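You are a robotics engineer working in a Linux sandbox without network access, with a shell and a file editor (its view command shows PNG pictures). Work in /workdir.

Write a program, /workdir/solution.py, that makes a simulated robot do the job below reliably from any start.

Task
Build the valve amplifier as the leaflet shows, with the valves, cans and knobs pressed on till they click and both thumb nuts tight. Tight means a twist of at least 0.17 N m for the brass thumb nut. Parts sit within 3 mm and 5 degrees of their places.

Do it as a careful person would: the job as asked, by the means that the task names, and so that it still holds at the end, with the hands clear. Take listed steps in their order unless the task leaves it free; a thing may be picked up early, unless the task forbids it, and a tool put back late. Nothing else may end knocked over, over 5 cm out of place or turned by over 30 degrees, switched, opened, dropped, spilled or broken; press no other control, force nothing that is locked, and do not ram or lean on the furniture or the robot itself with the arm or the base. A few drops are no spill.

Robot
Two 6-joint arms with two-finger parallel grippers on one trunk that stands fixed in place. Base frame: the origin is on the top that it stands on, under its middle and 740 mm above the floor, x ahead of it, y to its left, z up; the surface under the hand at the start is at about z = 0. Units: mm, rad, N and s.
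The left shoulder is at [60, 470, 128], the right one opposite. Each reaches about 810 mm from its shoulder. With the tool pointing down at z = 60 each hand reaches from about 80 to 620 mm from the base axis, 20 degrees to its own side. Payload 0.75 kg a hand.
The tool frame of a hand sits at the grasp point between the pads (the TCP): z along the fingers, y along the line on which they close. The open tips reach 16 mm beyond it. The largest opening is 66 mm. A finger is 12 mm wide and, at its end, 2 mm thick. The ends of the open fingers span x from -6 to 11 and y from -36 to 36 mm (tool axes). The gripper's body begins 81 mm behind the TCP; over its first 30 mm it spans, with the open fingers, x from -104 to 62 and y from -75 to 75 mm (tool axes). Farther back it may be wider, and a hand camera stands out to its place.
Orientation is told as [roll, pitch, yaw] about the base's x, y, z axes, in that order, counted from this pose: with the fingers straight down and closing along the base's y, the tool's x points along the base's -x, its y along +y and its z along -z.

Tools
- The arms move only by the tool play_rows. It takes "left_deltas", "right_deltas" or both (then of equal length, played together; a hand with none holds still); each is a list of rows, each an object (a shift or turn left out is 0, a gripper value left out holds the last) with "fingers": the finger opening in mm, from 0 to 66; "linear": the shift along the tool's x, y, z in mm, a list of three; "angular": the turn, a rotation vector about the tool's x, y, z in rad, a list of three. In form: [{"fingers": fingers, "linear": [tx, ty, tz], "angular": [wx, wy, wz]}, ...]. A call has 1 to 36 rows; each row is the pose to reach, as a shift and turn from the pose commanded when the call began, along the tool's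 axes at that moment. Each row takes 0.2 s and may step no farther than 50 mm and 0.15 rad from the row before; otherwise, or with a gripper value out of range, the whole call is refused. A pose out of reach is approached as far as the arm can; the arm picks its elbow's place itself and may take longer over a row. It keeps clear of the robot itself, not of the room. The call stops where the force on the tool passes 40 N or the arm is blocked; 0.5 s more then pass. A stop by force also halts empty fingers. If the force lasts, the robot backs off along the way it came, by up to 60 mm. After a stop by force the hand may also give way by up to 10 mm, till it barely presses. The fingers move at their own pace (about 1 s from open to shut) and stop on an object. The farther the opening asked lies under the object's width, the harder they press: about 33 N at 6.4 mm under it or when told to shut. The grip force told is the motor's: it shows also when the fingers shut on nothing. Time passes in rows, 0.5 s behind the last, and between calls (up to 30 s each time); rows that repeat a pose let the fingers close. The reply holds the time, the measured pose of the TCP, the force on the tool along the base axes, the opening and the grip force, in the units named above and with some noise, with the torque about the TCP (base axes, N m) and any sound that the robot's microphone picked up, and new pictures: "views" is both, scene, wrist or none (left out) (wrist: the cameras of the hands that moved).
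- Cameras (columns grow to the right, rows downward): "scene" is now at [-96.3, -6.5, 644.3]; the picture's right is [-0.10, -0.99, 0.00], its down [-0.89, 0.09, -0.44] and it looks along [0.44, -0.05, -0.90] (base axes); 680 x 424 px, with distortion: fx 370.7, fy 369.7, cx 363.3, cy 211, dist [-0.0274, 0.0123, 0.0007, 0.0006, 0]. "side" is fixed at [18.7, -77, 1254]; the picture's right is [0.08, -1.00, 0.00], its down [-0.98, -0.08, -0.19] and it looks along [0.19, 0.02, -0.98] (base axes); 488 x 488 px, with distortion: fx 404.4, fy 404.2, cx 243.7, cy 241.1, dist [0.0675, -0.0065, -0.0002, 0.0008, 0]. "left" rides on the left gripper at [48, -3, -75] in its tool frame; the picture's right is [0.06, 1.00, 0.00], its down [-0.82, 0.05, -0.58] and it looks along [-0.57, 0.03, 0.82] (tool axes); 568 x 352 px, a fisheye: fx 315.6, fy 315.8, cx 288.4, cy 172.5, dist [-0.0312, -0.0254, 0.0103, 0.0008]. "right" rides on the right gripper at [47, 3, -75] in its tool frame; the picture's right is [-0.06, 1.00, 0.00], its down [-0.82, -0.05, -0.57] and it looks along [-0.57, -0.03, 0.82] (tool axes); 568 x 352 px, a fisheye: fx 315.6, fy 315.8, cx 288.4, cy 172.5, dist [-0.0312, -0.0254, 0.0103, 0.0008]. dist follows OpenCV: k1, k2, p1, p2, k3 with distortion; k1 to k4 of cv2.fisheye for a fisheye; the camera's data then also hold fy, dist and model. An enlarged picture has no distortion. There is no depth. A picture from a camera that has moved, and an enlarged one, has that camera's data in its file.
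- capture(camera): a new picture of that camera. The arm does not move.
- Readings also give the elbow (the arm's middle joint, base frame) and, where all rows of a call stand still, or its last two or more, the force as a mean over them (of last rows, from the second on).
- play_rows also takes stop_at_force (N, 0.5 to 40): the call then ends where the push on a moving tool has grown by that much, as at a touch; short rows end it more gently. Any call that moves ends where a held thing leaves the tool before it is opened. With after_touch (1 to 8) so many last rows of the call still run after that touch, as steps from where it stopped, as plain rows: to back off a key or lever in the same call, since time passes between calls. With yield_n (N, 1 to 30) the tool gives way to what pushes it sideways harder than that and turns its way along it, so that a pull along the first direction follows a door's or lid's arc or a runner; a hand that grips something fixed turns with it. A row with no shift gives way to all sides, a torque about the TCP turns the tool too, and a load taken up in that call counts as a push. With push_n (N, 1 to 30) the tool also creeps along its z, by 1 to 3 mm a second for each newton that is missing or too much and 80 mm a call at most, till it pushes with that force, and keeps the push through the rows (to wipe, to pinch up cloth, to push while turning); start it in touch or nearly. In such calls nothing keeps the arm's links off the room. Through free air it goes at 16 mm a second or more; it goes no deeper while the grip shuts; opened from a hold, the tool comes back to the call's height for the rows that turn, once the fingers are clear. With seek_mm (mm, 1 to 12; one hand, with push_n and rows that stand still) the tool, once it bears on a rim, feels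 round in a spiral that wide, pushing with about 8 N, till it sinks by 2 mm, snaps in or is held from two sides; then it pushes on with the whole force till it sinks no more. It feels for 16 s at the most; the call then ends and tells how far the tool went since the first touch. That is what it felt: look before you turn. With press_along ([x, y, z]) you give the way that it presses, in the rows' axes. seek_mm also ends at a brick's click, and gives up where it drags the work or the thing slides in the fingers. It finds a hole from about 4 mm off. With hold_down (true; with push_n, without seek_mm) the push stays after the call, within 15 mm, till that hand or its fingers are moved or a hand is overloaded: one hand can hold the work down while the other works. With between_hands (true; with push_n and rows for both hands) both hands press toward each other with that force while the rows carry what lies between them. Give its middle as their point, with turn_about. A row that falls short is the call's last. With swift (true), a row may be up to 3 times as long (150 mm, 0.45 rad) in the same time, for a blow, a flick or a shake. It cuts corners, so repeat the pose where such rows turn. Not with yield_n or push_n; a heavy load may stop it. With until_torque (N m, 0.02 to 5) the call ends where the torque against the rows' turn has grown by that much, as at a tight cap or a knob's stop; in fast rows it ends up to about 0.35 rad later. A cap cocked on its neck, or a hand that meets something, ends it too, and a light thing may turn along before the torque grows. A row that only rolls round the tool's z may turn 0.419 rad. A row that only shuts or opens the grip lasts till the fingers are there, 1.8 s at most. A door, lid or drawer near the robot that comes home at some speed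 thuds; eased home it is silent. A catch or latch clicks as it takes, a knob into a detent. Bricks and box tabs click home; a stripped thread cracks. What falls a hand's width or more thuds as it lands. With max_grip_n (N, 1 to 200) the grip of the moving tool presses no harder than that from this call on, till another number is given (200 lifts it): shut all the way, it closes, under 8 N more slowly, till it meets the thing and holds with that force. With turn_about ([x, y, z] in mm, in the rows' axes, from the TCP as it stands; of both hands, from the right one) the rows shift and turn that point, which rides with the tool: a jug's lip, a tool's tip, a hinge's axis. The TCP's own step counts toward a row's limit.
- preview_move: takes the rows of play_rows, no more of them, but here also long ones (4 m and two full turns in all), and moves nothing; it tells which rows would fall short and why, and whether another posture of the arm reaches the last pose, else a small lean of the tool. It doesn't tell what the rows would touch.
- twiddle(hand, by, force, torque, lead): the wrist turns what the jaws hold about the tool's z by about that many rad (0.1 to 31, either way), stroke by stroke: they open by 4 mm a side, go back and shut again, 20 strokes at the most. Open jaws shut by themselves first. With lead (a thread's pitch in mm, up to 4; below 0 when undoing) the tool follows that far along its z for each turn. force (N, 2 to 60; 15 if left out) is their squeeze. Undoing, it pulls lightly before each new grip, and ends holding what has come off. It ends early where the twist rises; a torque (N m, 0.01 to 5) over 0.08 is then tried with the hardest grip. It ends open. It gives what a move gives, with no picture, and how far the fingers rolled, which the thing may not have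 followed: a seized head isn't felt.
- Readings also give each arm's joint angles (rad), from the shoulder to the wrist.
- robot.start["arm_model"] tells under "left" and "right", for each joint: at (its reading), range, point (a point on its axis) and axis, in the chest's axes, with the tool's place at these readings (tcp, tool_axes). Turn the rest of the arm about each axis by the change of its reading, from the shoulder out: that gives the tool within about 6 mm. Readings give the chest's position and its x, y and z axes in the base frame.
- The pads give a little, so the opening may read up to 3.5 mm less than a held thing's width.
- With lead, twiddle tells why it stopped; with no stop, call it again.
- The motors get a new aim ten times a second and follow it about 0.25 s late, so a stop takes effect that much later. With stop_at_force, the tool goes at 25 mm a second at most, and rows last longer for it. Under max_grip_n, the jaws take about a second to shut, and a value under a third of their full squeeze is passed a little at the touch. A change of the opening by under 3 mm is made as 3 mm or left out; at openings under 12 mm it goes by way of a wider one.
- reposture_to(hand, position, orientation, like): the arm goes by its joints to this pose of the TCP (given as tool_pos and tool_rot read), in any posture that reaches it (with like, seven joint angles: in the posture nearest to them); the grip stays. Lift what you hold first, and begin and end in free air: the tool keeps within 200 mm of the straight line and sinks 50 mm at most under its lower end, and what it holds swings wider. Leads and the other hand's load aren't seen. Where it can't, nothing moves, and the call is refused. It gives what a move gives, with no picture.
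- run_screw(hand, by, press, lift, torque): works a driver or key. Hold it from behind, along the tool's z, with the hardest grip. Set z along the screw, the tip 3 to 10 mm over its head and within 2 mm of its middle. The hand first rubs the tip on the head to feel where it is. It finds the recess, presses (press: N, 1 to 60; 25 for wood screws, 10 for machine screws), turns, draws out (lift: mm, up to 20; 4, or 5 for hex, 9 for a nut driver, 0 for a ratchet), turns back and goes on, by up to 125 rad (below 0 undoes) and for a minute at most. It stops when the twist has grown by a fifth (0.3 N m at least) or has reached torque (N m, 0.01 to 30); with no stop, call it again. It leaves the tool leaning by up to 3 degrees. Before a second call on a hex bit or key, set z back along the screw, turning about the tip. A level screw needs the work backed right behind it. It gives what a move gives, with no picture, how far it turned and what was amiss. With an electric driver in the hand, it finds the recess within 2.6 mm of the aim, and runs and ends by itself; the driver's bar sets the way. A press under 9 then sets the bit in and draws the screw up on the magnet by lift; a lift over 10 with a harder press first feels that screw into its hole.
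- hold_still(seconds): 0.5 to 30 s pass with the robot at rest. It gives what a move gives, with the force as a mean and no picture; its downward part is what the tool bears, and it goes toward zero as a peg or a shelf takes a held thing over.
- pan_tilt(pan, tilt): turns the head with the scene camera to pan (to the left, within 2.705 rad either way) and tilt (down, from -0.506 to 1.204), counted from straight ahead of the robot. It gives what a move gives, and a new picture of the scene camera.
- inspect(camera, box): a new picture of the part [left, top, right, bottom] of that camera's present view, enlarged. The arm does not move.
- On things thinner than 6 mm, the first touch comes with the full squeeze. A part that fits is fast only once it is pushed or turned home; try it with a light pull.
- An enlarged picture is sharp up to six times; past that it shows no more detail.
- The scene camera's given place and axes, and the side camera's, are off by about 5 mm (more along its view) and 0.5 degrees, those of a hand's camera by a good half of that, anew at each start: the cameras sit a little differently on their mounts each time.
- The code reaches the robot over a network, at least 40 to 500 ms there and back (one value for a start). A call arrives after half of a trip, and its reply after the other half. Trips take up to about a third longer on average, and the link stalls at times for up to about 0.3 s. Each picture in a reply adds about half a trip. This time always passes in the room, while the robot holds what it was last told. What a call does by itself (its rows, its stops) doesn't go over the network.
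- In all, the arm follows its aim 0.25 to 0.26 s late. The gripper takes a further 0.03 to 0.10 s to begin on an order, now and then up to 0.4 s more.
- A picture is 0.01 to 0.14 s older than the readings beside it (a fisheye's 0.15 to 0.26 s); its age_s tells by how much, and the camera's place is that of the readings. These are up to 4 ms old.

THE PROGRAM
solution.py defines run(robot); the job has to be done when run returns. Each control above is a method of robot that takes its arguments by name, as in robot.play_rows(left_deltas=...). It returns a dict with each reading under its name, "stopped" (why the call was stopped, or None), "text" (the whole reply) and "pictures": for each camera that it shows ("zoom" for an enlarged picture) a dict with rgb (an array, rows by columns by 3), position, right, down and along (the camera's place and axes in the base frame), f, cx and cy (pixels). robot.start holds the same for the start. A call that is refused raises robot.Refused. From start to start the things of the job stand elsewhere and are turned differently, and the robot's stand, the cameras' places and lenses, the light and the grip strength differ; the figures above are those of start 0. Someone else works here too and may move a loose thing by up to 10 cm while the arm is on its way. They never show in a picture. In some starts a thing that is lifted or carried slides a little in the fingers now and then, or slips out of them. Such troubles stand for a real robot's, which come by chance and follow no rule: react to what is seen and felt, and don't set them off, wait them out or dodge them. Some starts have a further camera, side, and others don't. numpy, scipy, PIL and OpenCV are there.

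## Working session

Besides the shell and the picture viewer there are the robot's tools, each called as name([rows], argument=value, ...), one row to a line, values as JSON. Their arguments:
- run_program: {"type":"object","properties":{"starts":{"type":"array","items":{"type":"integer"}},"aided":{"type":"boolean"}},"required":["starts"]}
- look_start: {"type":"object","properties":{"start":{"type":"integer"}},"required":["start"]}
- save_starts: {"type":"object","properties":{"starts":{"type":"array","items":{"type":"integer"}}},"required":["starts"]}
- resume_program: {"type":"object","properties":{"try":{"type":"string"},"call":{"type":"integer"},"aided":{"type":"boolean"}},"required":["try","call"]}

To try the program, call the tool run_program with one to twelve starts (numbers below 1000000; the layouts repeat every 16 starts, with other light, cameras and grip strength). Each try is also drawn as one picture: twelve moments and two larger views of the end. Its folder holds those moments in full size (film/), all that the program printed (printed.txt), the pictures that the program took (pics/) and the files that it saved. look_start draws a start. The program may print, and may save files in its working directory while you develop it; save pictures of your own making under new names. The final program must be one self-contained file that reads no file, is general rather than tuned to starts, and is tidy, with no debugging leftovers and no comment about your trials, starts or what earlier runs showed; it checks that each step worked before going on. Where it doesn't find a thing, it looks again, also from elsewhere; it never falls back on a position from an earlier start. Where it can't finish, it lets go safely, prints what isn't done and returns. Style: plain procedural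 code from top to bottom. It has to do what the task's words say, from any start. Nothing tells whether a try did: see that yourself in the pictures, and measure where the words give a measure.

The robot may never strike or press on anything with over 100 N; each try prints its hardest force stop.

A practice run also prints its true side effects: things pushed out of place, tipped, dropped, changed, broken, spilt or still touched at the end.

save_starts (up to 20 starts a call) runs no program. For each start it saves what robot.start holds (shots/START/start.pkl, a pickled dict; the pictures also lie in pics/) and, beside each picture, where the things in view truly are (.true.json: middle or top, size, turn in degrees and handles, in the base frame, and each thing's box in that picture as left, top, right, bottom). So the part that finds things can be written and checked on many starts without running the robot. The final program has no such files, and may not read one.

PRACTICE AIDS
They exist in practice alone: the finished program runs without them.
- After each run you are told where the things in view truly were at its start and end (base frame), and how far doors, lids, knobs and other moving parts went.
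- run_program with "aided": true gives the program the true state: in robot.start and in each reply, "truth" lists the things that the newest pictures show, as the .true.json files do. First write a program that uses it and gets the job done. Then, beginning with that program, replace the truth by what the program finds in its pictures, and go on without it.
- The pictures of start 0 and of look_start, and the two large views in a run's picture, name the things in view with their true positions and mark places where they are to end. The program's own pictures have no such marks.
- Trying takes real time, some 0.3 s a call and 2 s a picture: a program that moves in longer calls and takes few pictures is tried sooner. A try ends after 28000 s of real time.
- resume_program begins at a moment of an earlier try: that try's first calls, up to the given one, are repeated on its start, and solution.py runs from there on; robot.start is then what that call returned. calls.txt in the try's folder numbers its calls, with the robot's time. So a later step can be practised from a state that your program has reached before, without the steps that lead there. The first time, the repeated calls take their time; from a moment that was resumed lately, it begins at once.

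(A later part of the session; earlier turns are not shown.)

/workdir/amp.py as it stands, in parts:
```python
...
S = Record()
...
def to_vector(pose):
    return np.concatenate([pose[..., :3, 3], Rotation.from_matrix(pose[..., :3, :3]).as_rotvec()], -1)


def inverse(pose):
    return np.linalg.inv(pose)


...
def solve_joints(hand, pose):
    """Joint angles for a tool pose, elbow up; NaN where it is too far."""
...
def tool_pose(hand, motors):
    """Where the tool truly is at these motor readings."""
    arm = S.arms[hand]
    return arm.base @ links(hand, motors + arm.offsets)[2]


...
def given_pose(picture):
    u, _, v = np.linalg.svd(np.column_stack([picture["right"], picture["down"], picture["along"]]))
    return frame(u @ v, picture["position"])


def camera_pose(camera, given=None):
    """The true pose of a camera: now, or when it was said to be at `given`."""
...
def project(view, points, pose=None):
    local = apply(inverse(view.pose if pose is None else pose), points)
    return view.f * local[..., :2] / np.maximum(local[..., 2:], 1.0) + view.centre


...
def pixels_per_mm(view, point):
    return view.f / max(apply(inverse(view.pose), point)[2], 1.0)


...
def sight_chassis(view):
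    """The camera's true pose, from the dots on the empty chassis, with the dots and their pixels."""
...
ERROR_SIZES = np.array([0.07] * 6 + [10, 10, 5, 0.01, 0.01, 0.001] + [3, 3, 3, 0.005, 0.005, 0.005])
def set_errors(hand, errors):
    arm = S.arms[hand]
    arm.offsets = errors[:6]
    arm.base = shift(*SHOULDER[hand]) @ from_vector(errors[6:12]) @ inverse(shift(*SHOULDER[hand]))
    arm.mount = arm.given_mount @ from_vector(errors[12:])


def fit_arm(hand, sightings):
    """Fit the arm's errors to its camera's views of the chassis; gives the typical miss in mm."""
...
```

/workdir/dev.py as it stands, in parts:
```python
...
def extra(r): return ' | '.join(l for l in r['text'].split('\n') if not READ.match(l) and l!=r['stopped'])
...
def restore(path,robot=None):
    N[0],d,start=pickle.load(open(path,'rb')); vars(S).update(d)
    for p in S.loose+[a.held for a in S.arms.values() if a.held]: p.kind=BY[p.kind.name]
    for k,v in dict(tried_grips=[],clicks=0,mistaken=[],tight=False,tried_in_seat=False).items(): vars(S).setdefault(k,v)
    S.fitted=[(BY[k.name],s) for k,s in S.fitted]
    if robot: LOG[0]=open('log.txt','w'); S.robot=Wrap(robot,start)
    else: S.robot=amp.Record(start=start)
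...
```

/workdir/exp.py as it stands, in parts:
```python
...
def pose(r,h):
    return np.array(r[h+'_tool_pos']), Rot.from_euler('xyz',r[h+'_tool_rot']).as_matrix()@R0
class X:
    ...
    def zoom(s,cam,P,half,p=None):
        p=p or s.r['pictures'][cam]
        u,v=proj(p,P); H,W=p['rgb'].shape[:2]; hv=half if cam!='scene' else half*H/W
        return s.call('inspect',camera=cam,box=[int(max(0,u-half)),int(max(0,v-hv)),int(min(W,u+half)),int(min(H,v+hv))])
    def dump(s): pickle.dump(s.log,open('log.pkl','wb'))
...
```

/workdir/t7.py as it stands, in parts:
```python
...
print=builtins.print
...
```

```bash
cd /workdir && cat src/70*.py src/90*.py; cat t7.py; cat rep.sh lg.sh
```

```text
# ---------------------------------------------------------------- fitting the parts

TIGHT = 0.17
WRIST_FRICTION = 0.06  # its share of the twist that is read
STROKE_START, STROKE_END = -2.6, 1.6


def clicks_home(kind):
    return kind.plugs_in or kind is KNOB


def slack(kind):
    """How far above its seat a part may rest before it is made fast."""
    return 8 if kind is NUT else 5 if kind is KNOB else 4 if kind.plugs_in else 3


def entry_depth(kind, seat):
    """How far above its seat a part first meets what it slides into or over."""
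    top = {TRANSFORMER.name: 55, SHIELD.name: 46.5 + INPUT_VALVE.height, SPACER.name: STUD_TOP, NUT.name: STUD_TOP,
           GUARD.name: 46.5 + POWER_VALVE.height, KNOB.name: SHAFT_TOP}
    return top.get(kind.name, SOCKET_Z) - seat[2, 3]


def best_turn(hand, seat):
    """The seat in the base frame, turned about its axis so that the hand has most room there."""
    held = S.arms[hand].held
    places = seat_turns(held.kind, seat)
    tools = places @ inverse(held.pose)
    motors, reach = motors_for(hand, tools), reach_at_seat(hand, tools, held.kind, seat)
    room = room_for_hand(tools, opening(hand) + 12, obstacles())
    middle = middle_of(held.kind, places[0])
    sight = apply(inverse(tools), middle + np.arange(25, 220, 8.0)[:, None] * unit(S.scene_pose[:3, 3] - middle))
    in_view = distance(sight, hand_solids(np.eye(4), opening(hand)), 15.0).min(-1)
    worth = (np.minimum(room, 12) + 0.3 * in_view - 60 * np.maximum(0.4 - reach, 0)
             - np.nan_to_num(abs(motors[:, 5] - S.arms[hand].goal[5])))
    note("turn", room[worth.argmax()], in_view[worth.argmax()], reach[worth.argmax()], motors[worth.argmax()])  # dev
    if reach[worth.argmax()] < -0.1:
        raise Trouble(f"the {held.kind.name}'s seat is out of reach")
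    return places[worth.argmax()]


def hover(hand, kind, seat):
    """Bring the held part just over its seat; gives the pose that it is to have there."""
    held, above = S.arms[hand].held, entry_depth(kind, seat) + 8
    for _ in range(4):
        place, before = best_turn(hand, seat), held.pose
        travel(hand, motors_for(hand, shift(z=above + 12) @ place @ inverse(held.pose)))
        measure_held(hand)
        if moved(kind, before, held.pose) < 4 + 0.02 * kind.half.max():
            settle(hand, shift(z=above) @ place @ inverse(held.pose))
            return place
    raise Trouble(f"the {kind.name} keeps sliding in the fingers")


def push(hand, force, rolls=np.zeros(8), **options):
    """Bear down lightly, rolling the tool to and fro by these angles."""
    down = inverse(tool_now(hand))[:3, :3] @ UNDER
    rows = S.arms[hand].aim @ np.array([from_vector([0, 0, 0, *(angle * down)]) for angle in rolls])
    play(hand, rows, push_n=force, press_along=down.tolist(), **options)


def press_till_click(hand):
    """Press straight down, harder each time. Each joint's aim is moved by its share of the load, so the tool does not stray."""
    levers = (links(hand, motors_now(hand) + 1e-4 * np.eye(6))[2][:, 2, 3] - read_pose(hand)[2, 3]) / 1e-4
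    start, load = solve_joints(hand, S.arms[hand].aim), 0.0
    for force in (20, 26, 30, 34, 37):
        if not S.clicks:
            loads = load + np.array((0.4, 0.8, 1, 1, 1, 1)) * np.clip(force - S.now[hand + "_contact_force"][2], 0, 14)
            if not play(hand, links(hand, start - np.outer(loads, levers / STIFFNESS))[2]):
                return
            load = loads[-1]
            note("pressed", force, load, S.clicks, S.now[hand + "_contact_force"], tool_now(hand)[:3, 3])  # dev
    play(hand, links(hand, start - np.outer(load * np.array((0.7, 0.4, 0.1, 0)), levers / STIFFNESS))[2])


def work_in(hand, kind, place):
    """Lower the held part into its seat, feeling for the way where it catches. Tells whether it went in."""
    held = S.arms[hand].held
    slide(hand, shift(z=slack(kind) - 6) @ place @ inverse(held.pose), stop_at_force=10)
    note("lowered", (inverse(place) @ tool_now(hand) @ held.pose)[:3, 3], str(S.now["stopped"])[:18], S.now[hand + "_contact_force"])  # dev
    wiggle = np.sin(around(12) * 2) * (0.08 if kind.is_round else 0.025)
    for way in ({}, {"seek_mm": 3}, {"rolls": np.tile(wiggle, 2)}, {"seek_mm": 5}):
        push(hand, 8, **way)
        check_grip(hand)
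        off = (inverse(place) @ tool_now(hand) @ held.pose)[:3, 3]
        note("pushed", list(way), off, str(S.now["stopped"])[:18], S.now[hand + "_contact_force"], opening(hand), S.clicks)  # dev
        if S.clicks or off[2] < slack(kind) or length(off[:2]) > 7:
            break
    return S.clicks or (-9 < off[2] < slack(kind) and length(off[:2]) < 4.5)


def roll(hand, by, step, **options):
    """Turn the last joint alone."""
    arm = S.arms[hand]
    arm.goal = arm.goal + by * np.eye(6)[5]
    return play(hand, arm.aim @ turn(Z, np.linspace(0, by, int(abs(by) / step) + 2)[1:]), **options)


def twist(hand):
    return -np.dot(S.now[hand + "_wrist_torque"], tool_now(hand)[:3, 2]) - WRIST_FRICTION


def tighten(hand):
    """Turn on in short steps for as long as the nut resists; gives the greatest steady twist that it bore."""
    twists, best = [], 0.0
    while best < 1.5 * TIGHT and (len(twists) < 6 or len(twists) < 26 and np.mean(twists[-6:]) > 0.07):
        roll(hand, 0.05, 0.03)
        twists.append(twist(hand))
        best = np.convolve(twists, np.ones(3) / 3).max()
    note("tighten", best, np.array(twists), opening(hand))  # dev
    return best


def grip_nut(hand, seat):
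    """Take the nut on its stud anew, with the wrist wound back for a stroke."""
    set_fingers(hand, NUT.width + 12)
    reset_aim(hand)
    roll(hand, STROKE_START - S.arms[hand].goal[5], 0.4)
    pose = S.chassis @ seat @ shift(z=NUT.grip + 2) @ DOWN
    settle(hand, pose @ turn(Z, STROKE_START - motors_for(hand, pose)[5]), within=1.5)
    set_fingers(hand, 0)
    if abs(opening(hand) - NUT.width) > 4:
        raise Trouble("the thumb nut is not on its stud")


def screw_down(hand, seat):
    """Run the nut down its thread, stroke by stroke, till it is tight."""
    for stroke in range(20):
        if stroke or S.arms[hand].goal[5] > STROKE_END - 0.3:
            grip_nut(hand, seat)
        ran_free = roll(hand, min(STROKE_END - S.arms[hand].goal[5], 4.5), 0.15, until_torque=0.17)
        note("stroke", stroke, ran_free, motors_now(hand)[5], twist(hand), tool_now(hand)[:3, 3] - (S.chassis @ seat)[:3, 3], opening(hand))  # dev
        if (not ran_free or twist(hand) > 0.12) and tighten(hand) > TIGHT + 0.02:
            S.tight = True
            return
    raise Trouble("the thumb nut does not get tight")


def put_in(hand, kind, seat):
    """Put the held part in its seat, press or screw it home, let go and look at it."""
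    place = hover(hand, kind, seat)
    S.clicks = 0
    if not work_in(hand, kind, place):
        push(hand, 1.5)
        lift(hand, place[2, 3] + entry_depth(kind, seat) + 20 - (tool_now(hand) @ S.arms[hand].held.pose)[2, 3])
        raise Trouble(f"the {kind.name} does not go into its seat")
    if clicks_home(kind):
        press_till_click(hand)
    push(hand, 1.5)
    part = Record(kind=kind, pose=place, score=0.5)
    S.loose.append(part)
    S.arms[hand].held = None
    if kind is NUT:
        screw_down(hand, seat)
    let_go(hand)
    examine(hand, part)


def from_above(hand, kind, seat, height):
    """The best tool pose for working on a part in its seat, at this height over the part's foot."""
    tools = S.chassis @ seat @ grips([height], around(24), (0,) if kind is NUT else (0, 0.13, 0.26, 0.39))
    worth = (np.minimum(room_for_hand(tools, NUT.width, obstacles()), 15) + 60 * np.minimum(reach_for(hand, tools), 0.3)
             - 20 * lean_of(tools))
    return tools[worth.argmax()]


def make_fast(part, seat):
    """Finish a part that stands loose in its seat: screw it down, or press on its top with the fingertips."""
    kind = part.kind
    hand = fitting_hand(kind, seat)
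    park(other_than(hand))
    if kind is NUT:
        tool = from_above(hand, kind, seat, NUT.grip + 2)
        approach(hand, tool @ shift(z=-BACK_OFF), fingers=NUT.width + 12)
        slide(hand, tool)
        grip_nut(hand, seat)
        screw_down(hand, seat)
    else:
        tool = from_above(hand, kind, seat, kind.height) @ shift(z=-TIP)
        approach(hand, shift(z=20) @ tool, fingers=6)
        slide(hand, shift(z=-2) @ tool, stop_at_force=8)
        push(hand, 8)
        press_till_click(hand)
        push(hand, 1.5)
    let_go(hand)
    examine(hand, part)


def in_seat(kind, seat, high):
    """The part that has been seen in this seat, at most so high; else None."""
    for part in known(kind):
        off = inverse(S.chassis @ seat) @ part.pose
        square = kind.is_round or abs(off[1, 0]) < 0.08
        note("seat", kind.name, off[:3, 3], off[:3, 2], off[1, 0]) if length(off[:3, 3]) < 30 else 0  # dev
        if length(off[:2, 3]) < 3 and -3 < off[2, 3] < high and off[2, 2] > np.cos(0.087) and square:
            return part
    return None


# ---------------------------------------------------------------- the job

def wake(robot):
    """Start from the robot's own figures; the calibration improves on them."""
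    vars(S).clear()
    S.robot, S.now, S.arms = robot, robot.start, {}
    S.chassis, S.leaflet, S.loose, S.fitted, S.tried_grips, S.mistaken = None, None, [], [], [], []
    S.attempts = S.clicks = 0
    for hand in (LEFT, RIGHT):
        mount = inverse(read_pose(hand)) @ given_pose(robot.start["pictures"][hand])
        S.arms[hand] = Record(lag=USUAL_LAG, given_mount=mount, mount_readings=[mount], held=None)
        set_errors(hand, 0 * ERROR_SIZES)
        lose_aim(hand)


def back_off():
    """Draw the empty hands back from whatever went wrong, and park them."""
    for hand in (RIGHT, LEFT):
        if not S.arms[hand].held and abs(S.arms[hand].goal - PARKED).max() > 0.01:
            let_go(hand)
            park(hand)


def keep_trying(action, tries):
    """Carry out an action; after each trouble, back off and try again. Tells whether it worked."""
    for attempt in range(tries):
        try:
            if attempt:
                back_off()
            action(again=attempt > 0)
            return True
        except Exception as trouble:
            print(f"Trouble: {trouble}")
            note("TROUBLE", trouble, "" if isinstance(trouble, Trouble) else "CRASH " + traceback.format_exc()[-900:]); snap(f"t{S.attempts}")  # dev
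            S.attempts += 1
            if isinstance(trouble, Hopeless):
                break
    return False


def get_ready(again):
    for hand in (LEFT, RIGHT):
        park(hand)
    calibrate()
    survey()


def is_fast(kind):
    return S.clicks > 0 if clicks_home(kind) else S.tight or kind is not NUT


def next_step(again):
    """Fit the leaflet's next part, and see that it sits as it should."""
    kind, seat = STEPS[len(S.fitted)]
    if not again:
        S.lost_at, S.clicks, S.tight, S.tried_in_seat = (S.chassis @ seat)[:3, 3], 0, False, False
    elif not holder():
        find_again(kind)
    if holder() or S.tried_in_seat or not in_seat(kind, seat, slack(kind)):
        S.tried_in_seat = False
        put_in(fetch(kind, seat), kind, seat)
    part = in_seat(kind, seat, slack(kind))
    if part and not is_fast(kind):
        S.tried_in_seat = kind is not NUT
        make_fast(part, seat)
    part = in_seat(kind, seat, 4 if kind is KNOB else 3)
    if not part or not is_fast(kind):
        raise Trouble(f"the {kind.name} does not sit fast in its place")
    forget(part)
    S.fitted.append((kind, seat))


def clear_hands(again):
    back_off()
    if holder():
        set_down(holder(), None)
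    back_off()


def run(robot):
    wake(robot)
    going = keep_trying(get_ready, 3)
    while going and len(S.fitted) < len(STEPS):
        note("=====", len(S.fitted), STEPS[len(S.fitted)][0].name); snap(f"s{len(S.fitted)}")  # dev
        going = keep_trying(next_step, 10)
    keep_trying(clear_hands, 4)
    if len(S.fitted) < len(STEPS):
        print("Not fitted: " + ", ".join(kind.name for kind, _ in STEPS[len(S.fitted):]) + ".")
from dev import *; from amp import *
import json,glob,builtins
print=builtins.print
d=sys.argv[1]
restore(f'{d}/t0.pkl')
def load(f):
    j=json.load(open(f)); rgb=cv2.imread(f[:-4]+'png')[...,::-1].copy()
    given=given_pose(j); return Record(camera='right',rgb=rgb,f=j['f'],centre=np.array([j['cx'],j['cy']]),given=given,hidden_by=[])
set_errors('right',0*ERROR_SIZES)
sight=[];ims=[]
for f in sorted(glob.glob(d+'/pics/*zoom.json'))[10:19]:
    v=load(f); v.pose=camera_pose('right',v.given)
    pose,pts,px=sight_chassis(v); sight.append((v,pts,px))
    r=(project(v,pts,pose)-px)/pixels_per_mm(v,pts[0])
    print(f[-13:],len(pts),'own rms %.2f'%np.sqrt((r**2).mean()),to_vector(inverse(v.pose)@pose),solve_joints('right',v.given@inverse(S.arms['right'].given_mount)))
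    im=v.rgb.copy()
    for p in px: cv2.circle(im,tuple(int(a) for a in p),4,(255,0,0),1)
    ims.append(cv2.resize(im,(375,375)))
print(fit_arm('right',sight))
for v,pts,px in sight: print('%.2f'%np.sqrt((((project(v,pts,camera_pose('right',v.given))-px)/pixels_per_mm(v,pts[0]))**2).mean()),end=' ')
print(); print(to_vector(np.array(S.arms['right'].mount_readings)))
ims+=[ims[0]*0]; cv2.imwrite('v/a.png',np.vstack([np.hstack(ims[:5]),np.hstack(ims[5:])])[...,::-1])
#!/bin/bash
# rep.sh RUN : troubles of every start
for d in runs/$1_*; do echo "== $d"; grep -h "TROUBLE\|END\|CRASH\|Error\|CHAOS" $d/log.txt | cut -c1-130 | awk '{k=$0; sub(/^\[[^]]*\]/,"",k); if(k!=p) print; p=k}'; grep -h "heard: [^s]\|left the tool\|40 N\|blocked\|out of reach\|REFUSED" $d/acts.txt | grep -v preview_move | sed 's/ p=.*stop=/ /; s/play_rows//; s/_deltas//' | cut -c1-${2:-210}; done
#!/bin/bash
# lg.sh RUN START from to [filter]
awk -v a=$3 -v b=$4 '{ if (match($0,/^\[[0-9]+ /)) n=substr($0,2,RLENGTH-2)+0; if (n>=a && n<=b) print }' runs/$1_start$2/log.txt | grep -v "${5:-settle\|snapshot}" | cut -c1-${6:-200} | sed 's/  */ /g'
```

```bash
cd /workdir && cat runs/029_start10/log.txt | cut -c1-220; head -60 runs/029_start10/acts.txt | cut -c1-200; ls runs/029_start10/pics | head -60
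```

```text
[1 1s]   travel left [233.13 470.   304.45] level 0.00 lack 0 [54. 54.]
[3 6s]   travel right [ 233.13 -470.    304.45] level 0.00 lack 0 [54. 54.]
[15 10s]   travel right [ 153.92 -233.15  342.14] level 0.00 lack 0 [54. 54.]
[17 19s]   travel right [ 408.05 -139.17  200.27] level 0.00 lack 0 [54. 54.]
[19 24s]   travel right [ 311.44 -358.07  292.96] level 0.00 lack 0 [54. 54.]
[21 28s]   travel right [ 344.58 -116.06  215.8 ] level 0.00 lack 0 [54. 54.]
[23 31s]   travel right [ 260.21 -102.45  209.87] level 0.00 lack 0 [54. 54.]
[25 36s]   travel right [ 273.7  -247.68  270.56] level 0.00 lack 0 [54. 54.]
[27 40s]   travel right [ 349.79 -277.51  270.38] level 0.00 lack 0 [54. 54.]
[29 43s]   travel right [ 121.72 -250.44  302.34] level 0.00 lack 0 [54. 54.]
[31 48s]   travel right [284.48 -30.66 206.89] level 0.00 lack 0 [54. 54.]
[33 52s]   travel right [ 237.01 -480.37  311.96] level 0.00 lack 0 [54. 54.]
[34 58s] calibrated right 9 1.27 [ 3.77 -1.17 -0.02 -8.69 -2.18 -0.4 ] [-1.5   1.08 -7.87 -0.02  0.    0.  ]
[34 58s] PRINT Trouble: the right arm could not be calibrated
[34 58s] TROUBLE the right arm could not be calibrated 
[34 58s] snapshot t0 34
[45 59s]   travel right [ 250.14 -297.36  294.85] level 0.00 lack 0 [54. 54.]
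[47 66s]   travel right [ 151.55 -233.91  338.86] level 0.00 lack 0 [54. 54.]
[49 70s]   travel right [349.48 -81.72 228.45] level 0.00 lack 0 [54. 54.]
[51 74s]   travel right [ 390.22 -146.85  221.31] level 0.00 lack 0 [54. 54.]
[53 77s]   travel right [ 297.72 -353.04  299.55] level 0.00 lack 0 [54. 54.]
[55 84s]   travel right [ 260.31 -108.77  215.83] level 0.00 lack 0 [54. 54.]
[57 88s]   travel right [ 115.3  -262.02  298.41] level 0.00 lack 0 [54. 54.]
[59 92s]   travel right [292.15 -42.54 212.09] level 0.00 lack 0 [54. 54.]
[61 96s]   travel right [ 352.2  -293.72  284.56] level 0.00 lack 0 [54. 54.]
[63 102s]   travel right [ 234.74 -479.    318.49] level 0.00 lack 0 [54. 54.]
[64 111s] calibrated right 9 1.91 [ 3.39 -1.61 -1.23 -8.55 -1.63 -0.72] [ -6.96  -0.65 -10.78  -0.03   0.02   0.  ]
[64 111s] PRINT Trouble: the right arm could not be calibrated
[64 111s] TROUBLE the right arm could not be calibrated 
[64 111s] snapshot t1 64
[75 112s]   travel right [ 377.2  -115.24  205.9 ] level 0.00 lack 0 [54. 54.]
[77 120s]   travel right [ 146.7  -237.59  340.95] level 0.00 lack 0 [54. 54.]
[79 124s]   travel right [ 361.81 -133.54  186.16] level 0.00 lack 0 [54.   49.22]
[81 129s]   travel right [ 308.85 -354.25  299.59] level 0.00 lack 0 [47.48 54.  ]
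[83 132s]   travel right [ 243.5  -154.44  205.05] level 0.00 lack 0 [54. 54.]
[85 136s]   travel right [ 364.38 -296.23  287.61] level 0.00 lack 0 [54. 54.]
[87 143s]   travel right [294.63 -38.72 203.01] level 0.00 lack 0 [54. 54.]
[89 148s]   travel right [ 144.46 -259.36  283.54] level 0.00 lack 0 [54. 54.]
[91 151s]   travel right [ 362.29 -287.19  297.06] level 0.00 lack 0 [54. 54.]
[93 157s]   travel right [ 254.28 -480.3   328.24] level 0.00 lack 0 [54. 54.]
[94 164s] calibrated right 9 4.81 [ 7.53 -3.08 -2.61 -8.31 -0.73  3.86] [ 18.57 -25.82 -26.5   -0.06   0.01   0.  ]
[94 164s] PRINT Trouble: the right arm could not be calibrated
[94 164s] TROUBLE the right arm could not be calibrated 
[94 164s] snapshot t2 94
[94 164s] PRINT Not fitted: output transformer, output transformer, rectifier valve, capacitor can, capacitor can, power valve, power valve, input valve, input valve, valve shield, valve shield, guard spacer, guard space
[94 164s] END 0 real 123.85 cpu 25.37
1 reposture_to {'hand': 'left'} t=0.8 p=[352.3, 49.9, 227.4] F=[-1.1, 2.8, -0.3] w=65.9 g=0.1 stop=None 
2 play_rows {'left_deltas': 18} t=5.0 p=[231.4, 468.5, 305.7] F=[2.9, -0.9, 2.0] w=65.9 g=0.0 stop=None 
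3 reposture_to {'hand': 'right'} t=5.8 p=[304.7, -178.0, 281.3] F=[0.8, 1.0, 2.6] w=65.9 g=0.0 stop=None 
4 play_rows {'right_deltas': 13} t=9.0 p=[230.1, -470.9, 306.4] F=[3.4, 0.7, 2.2] w=65.9 g=0.1 stop=None 
5 pan_tilt {'pan': -0.1, 'tilt': 0.98} t=10.1 p=[229.9, -470.9, 306.2] F=[2.6, 0.1, 1.5] w=65.9 g=0.1 stop=None 
6 inspect {'camera': 'scene', 'box': [86, 64, 281, 181]}
7 inspect {'camera': 'scene', 'box': [86, 176, 281, 296]}
8 inspect {'camera': 'scene', 'box': [86, 291, 281, 408]}
9 inspect {'camera': 'scene', 'box': [276, 64, 472, 181]}
10 inspect {'camera': 'scene', 'box': [276, 176, 472, 296]}
11 inspect {'camera': 'scene', 'box': [276, 291, 472, 408]}
12 inspect {'camera': 'scene', 'box': [467, 64, 662, 181]}
13 inspect {'camera': 'scene', 'box': [467, 176, 662, 296]}
14 inspect {'camera': 'scene', 'box': [467, 291, 662, 408]}
15 inspect {'camera': 'scene', 'box': [326, 166, 459, 267]}
16 play_rows {'right_deltas': 33} t=19.4 p=[154.4, -236.5, 344.4] F=[-0.2, 1.7, 2.7] w=65.9 g=0.1 stop=None 
17 inspect {'camera': 'right', 'box': [176, 46, 397, 238]}
18 play_rows {'right_deltas': 17} t=24.0 p=[390.6, -144.0, 211.5] F=[-4.6, -4.0, -2.7] w=65.9 g=0.1 stop=None 
19 inspect {'camera': 'right', 'box': [117, 0, 452, 278]}
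20 play_rows {'right_deltas': 14} t=27.8 p=[312.2, -355.1, 305.7] F=[3.6, 0.9, 1.6] w=65.9 g=0.1 stop=None 
21 inspect {'camera': 'right', 'box': [201, 64, 380, 220]}
22 play_rows {'right_deltas': 11} t=31.2 p=[338.8, -128.0, 214.7] F=[-4.5, -6.2, -2.5] w=65.9 g=0.0 stop=None 
23 inspect {'camera': 'right', 'box': [190, 0, 466, 268]}
24 play_rows {'right_deltas': 17} t=35.9 p=[254.2, -112.6, 206.9] F=[2.6, 5.0, 0.6] w=65.9 g=0.0 stop=None 
25 inspect {'camera': 'right', 'box': [110, 0, 454, 177]}
26 play_rows {'right_deltas': 16} t=40.4 p=[280.6, -252.0, 294.3] F=[3.4, 0.7, 2.2] w=65.9 g=0.0 stop=None 
27 inspect {'camera': 'right', 'box': [176, 0, 376, 200]}
28 play_rows {'right_deltas': 6} t=43.1 p=[361.1, -286.3, 294.8] F=[-3.9, 1.0, -1.4] w=65.9 g=0.1 stop=None 
29 inspect {'camera': 'right', 'box': [195, 0, 396, 195]}
30 play_rows {'right_deltas': 17} t=48.0 p=[113.7, -270.3, 289.9] F=[1.1, 1.2, 2.8] w=65.9 g=0.0 stop=None 
31 inspect {'camera': 'right', 'box': [129, 0, 307, 192]}
32 play_rows {'right_deltas': 12} t=52.3 p=[286.4, -41.6, 204.9] F=[-2.7, -5.1, -2.4] w=65.9 g=0.0 stop=None 
33 inspect {'camera': 'right', 'box': [94, 0, 457, 225]}
34 play_rows {'right_deltas': 18} t=57.7 p=[231.9, -469.5, 307.3] F=[2.7, 0.7, 2.9] w=65.9 g=0.0 stop=None 
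35 pan_tilt {'pan': -0.1, 'tilt': 0.98} t=58.7 p=[231.8, -469.5, 307.2] F=[3.1, 1.1, 2.9] w=65.9 g=0.0 stop=None 
36 inspect {'camera': 'scene', 'box': [86, 64, 281, 181]}
37 inspect {'camera': 'scene', 'box': [86, 176, 281, 296]}
38 inspect {'camera': 'scene', 'box': [86, 291, 281, 408]}
39 inspect {'camera': 'scene', 'box': [276, 64, 472, 181]}
40 inspect {'camera': 'scene', 'box': [276, 176, 472, 296]}
41 inspect {'camera': 'scene', 'box': [276, 291, 472, 408]}
42 inspect {'camera': 'scene', 'box': [467, 64, 662, 181]}
43 inspect {'camera': 'scene', 'box': [467, 176, 662, 296]}
44 inspect {'camera': 'scene', 'box': [467, 291, 662, 408]}
45 inspect {'camera': 'scene', 'box': [326, 166, 459, 267]}
46 play_rows {'right_deltas': 25} t=66.3 p=[248.1, -298.1, 298.4] F=[3.1, 1.3, 3.1] w=65.9 g=0.0 stop=None 
47 inspect {'camera': 'right', 'box': [234, 0, 428, 184]}
48 play_rows {'right_deltas': 14} t=70.2 p=[152.3, -264.4, 322.2] F=[2.0, -2.1, -1.5] w=65.9 g=0.1 stop=None 
49 inspect {'camera': 'right', 'box': [174, 47, 395, 236]}
50 play_rows {'right_deltas': 14} t=74.1 p=[342.0, -96.5, 224.5] F=[-3.9, -5.2, -1.7] w=65.9 g=0.0 stop=None 
51 inspect {'camera': 'right', 'box': [119, 0, 433, 255]}
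52 play_rows {'right_deltas': 7} t=76.6 p=[387.7, -153.1, 216.0] F=[6.0, 4.4, 1.7] w=65.9 g=0.0 stop=None 
53 inspect {'camera': 'right', 'box': [122, 0, 458, 228]}
54 play_rows {'right_deltas': 28} t=83.6 p=[295.9, -377.3, 314.3] F=[3.2, -1.3, 0.3] w=65.9 g=0.0 stop=None 
55 inspect {'camera': 'right', 'box': [121, 14, 309, 218]}
56 play_rows {'right_deltas': 15} t=88.0 p=[254.4, -117.1, 215.2] F=[-1.9, -4.7, -1.4] w=65.9 g=0.1 stop=None 
57 inspect {'camera': 'right', 'box': [123, 0, 447, 218]}
58 play_rows {'right_deltas': 11} t=91.6 p=[104.8, -276.2, 291.3] F=[0.2, 1.0, 2.5] w=65.9 g=0.1 stop=None 
59 inspect {'camera': 'right', 'box': [174, 7, 352, 217]}
60 play_rows {'right_deltas': 12} t=95.8 p=[294.3, -53.3, 209.9] F=[-4.8, -7.3, -3.6] w=65.9 g=0.1 stop=None 
000_left.json
000_left.png
000_right.json
000_right.png
000_scene.json
000_scene.png
000_side.json
000_side.png
006_scene.json
006_scene.png
007_zoom.json
007_zoom.png
008_zoom.json
008_zoom.png
009_zoom.json
009_zoom.png
010_zoom.json
010_zoom.png
011_zoom.json
011_zoom.png
012_zoom.json
012_zoom.png
013_zoom.json
013_zoom.png
014_zoom.json
014_zoom.png
015_zoom.json
015_zoom.png
016_zoom.json
016_zoom.png
019_zoom.json
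019_zoom.png
021_zoom.json
021_zoom.png
024_zoom.json
024_zoom.png
026_zoom.json
026_zoom.png
029_zoom.json
029_zoom.png
031_zoom.json
031_zoom.png
034_zoom.json
034_zoom.png
036_zoom.json
036_zoom.png
039_zoom.json
039_zoom.png
042_scene.json
042_scene.png
043_zoom.json
043_zoom.png
044_zoom.json
044_zoom.png
045_zoom.json
045_zoom.png
046_zoom.json
046_zoom.png
047_zoom.json
047_zoom.png
```

```bash
cd /workdir && python3 - <<'E'
s=open('t7.py').read()
s=s.replace("    pose,pts,px=sight_chassis(v); sight","    try: pose,pts,px=sight_chassis(v)\n    except Trouble as t: print(f,t,v.rgb.shape,v.pose[:3,3]); ims.append(cv2.resize(v.rgb,(375,375))); continue\n    sight")
open('t7.py','w').write(s)
E
python3 t7.py runs/029_start10; cat runs/029_start10/pics/024_zoom.json; ls runs/029_start10
```

```text
019_zoom.json 77 own rms 0.06 [-24.55  -8.49 -17.61   0.15   0.05  -0.08] [ 1.86 -0.8   2.16 -0.95  1.29 -2.07]
021_zoom.json 69 own rms 0.06 [-15.57   9.51   3.     0.16   0.06  -0.03] [ 0.71  0.37  1.12  0.15  1.65 -2.01]
runs/029_start10/pics/024_zoom.json the chassis's sockets were not seen (568, 568, 3) [ 309.1 -428.   356.7]
026_zoom.json 76 own rms 0.03 [ 0.66 16.49  2.52  0.1  -0.09 -0.09] [ 0.9   0.44  1.01 -0.05  1.89 -0.93]
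029_zoom.json 77 own rms 0.06 [ 9.07 -9.9   4.78 -0.14  0.01 -0.1 ] [1.05 0.09 1.53 0.05 1.42 0.96]
runs/029_start10/pics/031_zoom.json the chassis's sockets were not seen (568, 568, 3) [ 268.2 -289.1  374.2]
runs/029_start10/pics/034_zoom.json the chassis's sockets were not seen (568, 568, 3) [ 376.8 -330.7  370.8]
036_zoom.json 67 own rms 0.09 [  6.3  -11.15   4.85  -0.08   0.13  -0.06] [ 1.41 -1.02  2.28 -0.12  1.07  1.7 ]
039_zoom.json 71 own rms 0.05 [  5.82 -20.67  -4.41  -0.14   0.06   0.02] [1.07 0.6  0.77 0.04 1.92 1.72]
0.3375415707453469
0.34 0.29 0.34 0.36 0.20 0.45 
[[ 47.07   2.74 -75.29  -0.47  -0.5    1.57]
 [ 47.5    3.1  -75.    -0.47  -0.5    1.57]
 [ 47.86   2.73 -75.01  -0.47  -0.5    1.58]
 [ 47.72   2.26 -75.12  -0.47  -0.5    1.58]
 [ 47.78   2.27 -75.06  -0.47  -0.5    1.58]
 [ 47.2    2.75 -75.03  -0.47  -0.5    1.58]
 [ 47.17   3.22 -75.36  -0.47  -0.5    1.58]
 [ 47.53   3.31 -75.66  -0.47  -0.5    1.57]
 [ 47.26   2.81 -75.01  -0.47  -0.5    1.57]
 [ 46.9    3.17 -74.87  -0.47  -0.5    1.57]]
{"position": [309.1, -428.0, 356.7], "right": [-0.9666, 0.1799, 0.1824], "down": [0.25, 0.5088, 0.8238], "along": [0.0554, 0.8419, -0.5368], "f": 926.6, "cx": 276.8, "cy": 383.4, "age_s": 0.19}acts.txt
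calls.txt
film
film.png
log.txt
pics
printed.txt
prof
solution.py
t0.pkl
t1.pkl
t2.pkl
```

View /workdir/v/a.png

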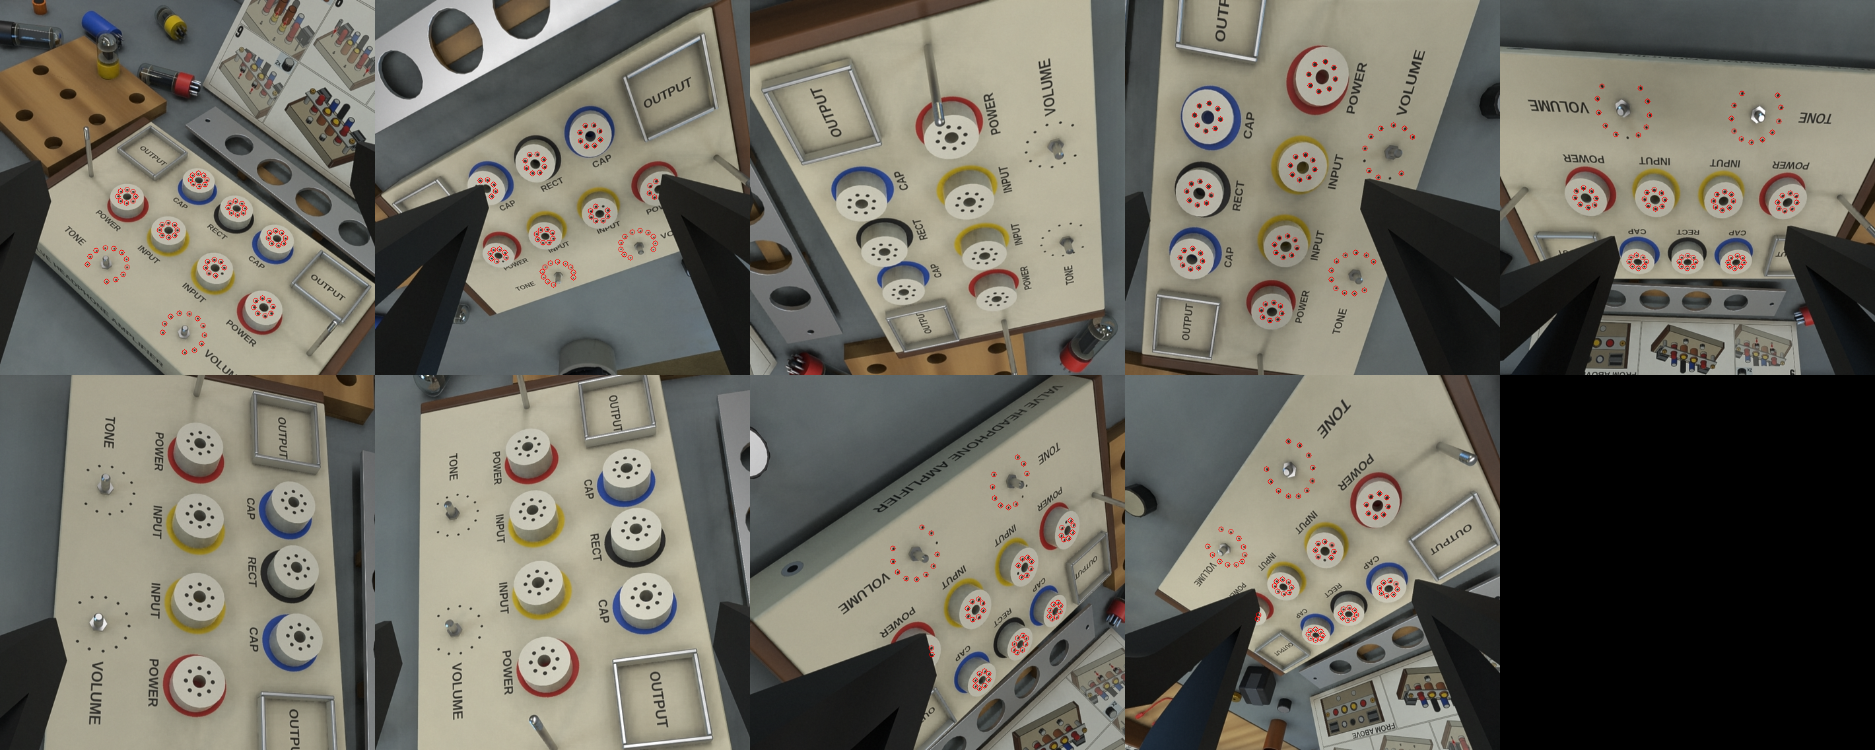

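```bash
cd /workdir && cat > t7.py <<'E'
from dev import *; from amp import *
import json,glob,builtins
print=builtins.print
d=sys.argv[1]
restore(f'{d}/t0.pkl')
def load(f):
    j=json.load(open(f)); rgb=cv2.imread(f[:-4]+'png')[...,::-1].copy()
    given=given_pose(j); return Record(camera='right',rgb=rgb,f=j['f'],centre=np.array([j['cx'],j['cy']]),given=given,hidden_by=[])
set_errors('right',0*ERROR_SIZES)
sight=[];ims=[]
for f in sorted(glob.glob(d+'/pics/*zoom.json'))[10:19]:
    v=load(f); v.pose=camera_pose('right',v.given)
    try: pose,pts,px=sight_chassis(v)
    except Trouble as t: print(f,t,v.rgb.shape,v.pose[:3,3]); ims.append(cv2.resize(v.rgb,(375,375))); continue
    sight.append((v,pts,px)); v.own=pose
    r=(project(v,pts,pose)-px)/pixels_per_mm(v,pts[0])
    print(f[-13:],len(pts),'own rms %.2f'%np.sqrt((r**2).mean()),to_vector(inverse(v.pose)@pose),solve_joints('right',v.given@inverse(S.arms['right'].given_mount)),'%.2f'%fit_arm('right',sight))
for v,pts,px in sight: print('%.2f'%np.sqrt((((project(v,pts,camera_pose('right',v.given))-px)/pixels_per_mm(v,pts[0]))**2).mean()),to_vector(inverse(camera_pose('right',v.given))@v.own)*[1,1,1,57,57,57])
print(np.degrees(S.arms['right'].offsets))
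pickle.dump(sight,open('data/sight10.pkl','wb'))
E
python3 t7.py runs/029_start10; grep -h calibrated runs/02[89]_*/log.txt | cut -c1-200
```

```text
019_zoom.json 77 own rms 0.06 [-24.55  -8.49 -17.61   0.15   0.05  -0.08] [ 1.86 -0.8   2.16 -0.95  1.29 -2.07] 0.07
021_zoom.json 69 own rms 0.06 [-2.02 14.71 -1.66  0.01  0.02 -0.01] [ 0.71  0.37  1.12  0.15  1.65 -2.01] 0.07
024_zoom.json 72 own rms 0.07 [-0.43  3.36  0.54  0.   -0.   -0.  ] [ 0.13 -0.26  1.65  0.43  1.78 -1.2 ] 0.08
026_zoom.json 76 own rms 0.03 [ 0.56  0.6  -0.05  0.01 -0.    0.  ] [ 0.9   0.44  1.01 -0.05  1.89 -0.93] 0.11
029_zoom.json 77 own rms 0.06 [ 2.15  1.27  0.72  0.01 -0.01 -0.  ] [1.05 0.09 1.53 0.05 1.42 0.96] 0.14
031_zoom.json 76 own rms 0.05 [ 0.61  1.07 -0.19  0.01  0.   -0.01] [ 0.24 -0.5   2.13  0.99  1.24  1.47] 0.20
034_zoom.json 77 own rms 0.06 [-0.5   2.2   1.93  0.   -0.   -0.  ] [ 0.02 -0.13  1.86  1.09  1.55  1.59] 0.46
036_zoom.json 67 own rms 0.09 [-6.41  0.06  0.89  0.01  0.03  0.01] [ 1.41 -1.02  2.28 -0.12  1.07  1.7 ] 1.25
039_zoom.json 71 own rms 0.05 [11.47  2.59 -0.04  0.01 -0.03 -0.01] [1.07 0.6  0.77 0.04 1.92 1.72] 1.27
1.62 [-5.12  3.49  0.27  0.24  0.81 -0.67]
0.85 [ 4.7  -1.88 -0.32 -0.22 -0.87 -0.22]
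1.01 [ 5.43 -0.08 -0.62 -0.07 -0.83 -0.12]
0.59 [ 1.23  2.1   0.9   0.48 -0.4   0.08]
0.61 [ 7.66  2.96  2.03  0.73 -1.64 -0.74]
0.70 [ 4.07  3.35 -0.46  0.58 -0.63 -0.28]
1.87 [ 3.96  8.15  0.92  1.12 -0.87 -0.31]
2.18 [ 7.8  -5.66 -2.12 -0.42 -0.55 -0.8 ]
0.98 [ 9.91  2.65  1.32  0.61 -1.78 -0.82]
[ 3.77 -1.17 -0.02 -8.69 -2.18 -0.4 ]
[34 62s] calibrated right 9 0.16 [-0.37  0.1  -0.06  3.08 -1.34 -1.52] [-4.92 -8.11  0.83 -0.   -0.   -0.  ]
[53 102s] calibrated left 9 0.12 [ 0.92 -1.04  0.05 -0.72 -0.77  2.25] [-14.36  -3.87  -1.91   0.     0.02   0.  ]
[35 59s] calibrated right 9 0.17 [ 0.61 -0.08  0.05 -0.3   0.81  2.21] [  5.29 -11.44  -0.55  -0.    -0.     0.  ]
[54 100s] calibrated left 9 0.11 [ 0.93  0.25  0.48 -2.22 -0.98 -1.58] [-4.81 -8.75 -2.3   0.   -0.02  0.  ]
[34 70s] calibrated right 9 0.22 [ 0.52 -0.63  0.53  0.02 -1.89  0.17] [-0.04 -4.35 -2.17 -0.    0.   -0.  ]
[53 114s] calibrated left 9 0.09 [-0.32 -0.48  0.24  1.59 -0.43 -0.16] [-1.99 -5.24 -0.79 -0.    0.   -0.  ]
[34 59s] calibrated right 9 0.13 [ 0.36 -0.25  0.5  -1.08 -1.03 -1.49] [15.96  0.24 -0.25 -0.   -0.    0.  ]
[53 101s] calibrated left 9 0.23 [-0.91  0.62 -0.22  3.62 -1.53 -0.81] [ 8.53 -2.83 -2.04  0.   -0.01 -0.  ]
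[35 58s] calibrated right 9 0.21 [ 0.22 -0.26  0.66 -0.49  0.93 -0.21] [ 7.7  -2.68 -1.57 -0.   -0.    0.  ]
[54 91s] calibrated left 9 0.12 [ 0.64 -0.18  0.11 -0.17  0.89  0.14] [-4.72 -4.38  1.41  0.    0.01  0.  ]
[34 64s] calibrated right 9 0.17 [ 0.83  0.07  0.42 -2.62  0.17 -1.01] [ 8.16 -1.85 -2.17 -0.   -0.01  0.  ]
[53 106s] calibrated left 9 0.11 [ 0.65  0.09 -0.14 -2.26  1.27  0.55] [ 8.36 -2.38  1.22 -0.   -0.    0.  ]
[34 52s] calibrated right 9 0.26 [ 0.65  0.03  0.08 -0.74  1.61  0.83] [13.15 -0.02 -2.14 -0.   -0.    0.  ]
[53 86s] calibrated left 9 0.17 [ 0.55 -0.02 -0.16 -0.93  0.94 -2.92] [ 5.92  0.21 -1.89  0.   -0.    0.  ]
[34 63s] calibrated right 9 0.16 [ 1.   -0.08 -0.21 -0.62  0.13  0.56] [ 6.59 -4.91 -1.03 -0.    0.    0.  ]
[53 106s] calibrated left 9 0.23 [-1.07  0.07 -0.12  5.73  2.05  0.  ] [ 0.23 -7.23 -5.27  0.01 -0.01 -0.  ]
[34 58s] calibrated right 9 1.27 [ 3.77 -1.17 -0.02 -8.69 -2.18 -0.4 ] [-1.5   1.08 -7.87 -0.02  0.    0.  ]
[34 58s] PRINT Trouble: the right arm could not be calibrated
[34 58s] TROUBLE the right arm could not be calibrated 
[64 111s] calibrated right 9 1.91 [ 3.39 -1.61 -1.23 -8.55 -1.63 -0.72] [ -6.96  -0.65 -10.78  -0.03   0.02   0.  ]
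[64 111s] PRINT Trouble: the right arm could not be calibrated
[64 111s] TROUBLE the right arm could not be calibrated 
[94 164s] calibrated right 9 4.81 [ 7.53 -3.08 -2.61 -8.31 -0.73  3.86] [ 18.57 -25.82 -26.5   -0.06   0.01   0.  ]
[94 164s] PRINT Trouble: the right arm could not be calibrated
[94 164s] TROUBLE the right arm could not be calibrated 
[34 70s] calibrated right 9 0.11 [-0.    0.3  -0.1  -0.13  0.7  -0.96] [ 2.76  5.19 -1.01  0.   -0.01 -0.  ]
[53 117s] calibrated left 9 0.10 [-0.29  0.38 -0.26  0.88 -1.3   0.08] [-3.45  3.6  -0.66 -0.   -0.01 -0.  ]
[34 58s] calibrated right 9 0.17 [ 0.69 -0.4   0.52 -0.82 -0.61  3.34] [-3.93 -2.18 -0.82 -0.    0.    0.  ]
[53 100s] calibrated left 9 0.19 [-0.21 -0.58  0.3   1.25 -0.48  0.4 ] [-8.53 -4.07 -2.52  0.    0.   -0.  ]
[34 64s] calibrated right 9 0.19 [-0.66 -0.34 -0.15  3.43 -0.45  1.76] [ 3.61 -1.99  2.73  0.    0.01 -0.  ]
[53 101s] calibrated left 9 0.15 [-0.1   0.34 -0.19  2.1   1.86  0.7 ] [ 4.22 -1.8  -0.77  0.   -0.   -0.  ]
```

```bash
cd /workdir && cat > t8.py <<'E'
from dev import *; from amp import *
import builtins
print=builtins.print
restore('runs/029_start10/t0.pkl'); sight=pickle.load(open('data/sight10.pkl','rb')); hand='right'
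def fit(sight,extra=None,n=0,sizes=ERROR_SIZES):
    def misses(x):
        set_errors(hand,x[:18]*sizes); out=[]
        for v,pts,px in sight:
            q=solve_joints(hand,v.given@inverse(S.arms[hand].given_mount))
            if extra: q=q+extra(q,x[18:])
            out.append((project(v,pts,tool_pose(hand,q)@S.arms[hand].mount)-px).ravel()/pixels_per_mm(v,pts[0])/.15)
        return np.concatenate(out+[x])
    r=least_squares(misses,np.zeros(18+n),max_nfev=200)
    print('%.2f'%(.15*np.sqrt(np.mean(r.fun**2))),r.nfev,np.degrees(r.x[:6]*sizes[:6]),r.x[6:])
fit(sight)
fit(sight,lambda q,p:.02*p*q,6)
for i in range(9): fit(sight[:i]+sight[i+1:])
E
python3 t8.py
```

```text
1.27 9 [ 3.77 -1.17 -0.02 -8.69 -2.18 -0.4 ] [-0.12  0.37  0.24 -1.96  0.19 -0.01 -2.01 -1.88  0.61 -0.84  3.55  2.68]
0.54 13 [ 2.67  1.34 -1.61 -8.21  0.19 -1.47] [-1.04  0.53  3.07 -0.05 -1.21  0.02 -1.76 -2.63  3.82  2.21  2.59  1.96 -0.16  0.18  0.29 -1.67 -1.21  0.15]
0.89 9 [ 4.19 -0.34  0.14 -8.91 -2.5   0.13] [-0.05  0.19  0.61 -1.07 -0.75  0.01 -1.56 -1.57  0.81 -0.    3.05  2.28]
1.29 17 [ 3.81 -1.29  0.01 -8.68 -2.18 -0.41] [-0.1   0.38  0.31 -2.17  0.24  0.03 -2.22 -1.71  0.64 -0.61  3.83  2.9 ]
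1.20 20 [ 2.73 -1.72  0.08 -8.7  -2.27 -1.61] [-0.79  0.87  0.1  -2.02  1.38  0.01 -2.15 -1.54  0.6  -0.03  2.92  2.24]
1.32 12 [ 3.89 -1.34  0.06 -8.69 -2.2  -0.31] [-0.04  0.3   0.36 -2.01  0.42  0.01 -1.8  -2.07  0.62 -1.06  3.39  2.52]
1.32 19 [ 4.01 -1.16 -0.   -8.72 -2.16 -0.18] [ 0.01  0.28  0.03 -1.82 -0.07  0.   -2.03 -2.01  0.45 -1.1   3.84  2.87]
1.29 10 [ 3.47 -1.19  0.42 -8.71 -2.52 -0.67] [-0.3   0.53  0.4  -1.72  0.16 -0.02 -2.   -1.9   0.56 -0.99  3.36  2.57]
1.01 16 [ 3.47 -1.51  0.23 -8.56 -2.38 -0.64] [-0.23  0.52  0.54 -2.73  0.11  0.02 -2.1  -1.8   0.62 -0.47  3.71  2.78]
0.50 18 [ 2.12 -0.2  -0.74 -8.6  -1.75 -1.6 ] [-1.04  1.09  0.13 -1.55  0.51 -0.   -0.31 -1.21 -0.27 -0.62 -0.59 -0.43]
1.25 15 [ 3.65 -0.77 -0.54 -8.62 -1.99 -0.64] [-0.29  0.27  0.49 -2.1   0.4   0.03 -2.48 -1.71  0.89 -0.46  3.88  2.97]
```

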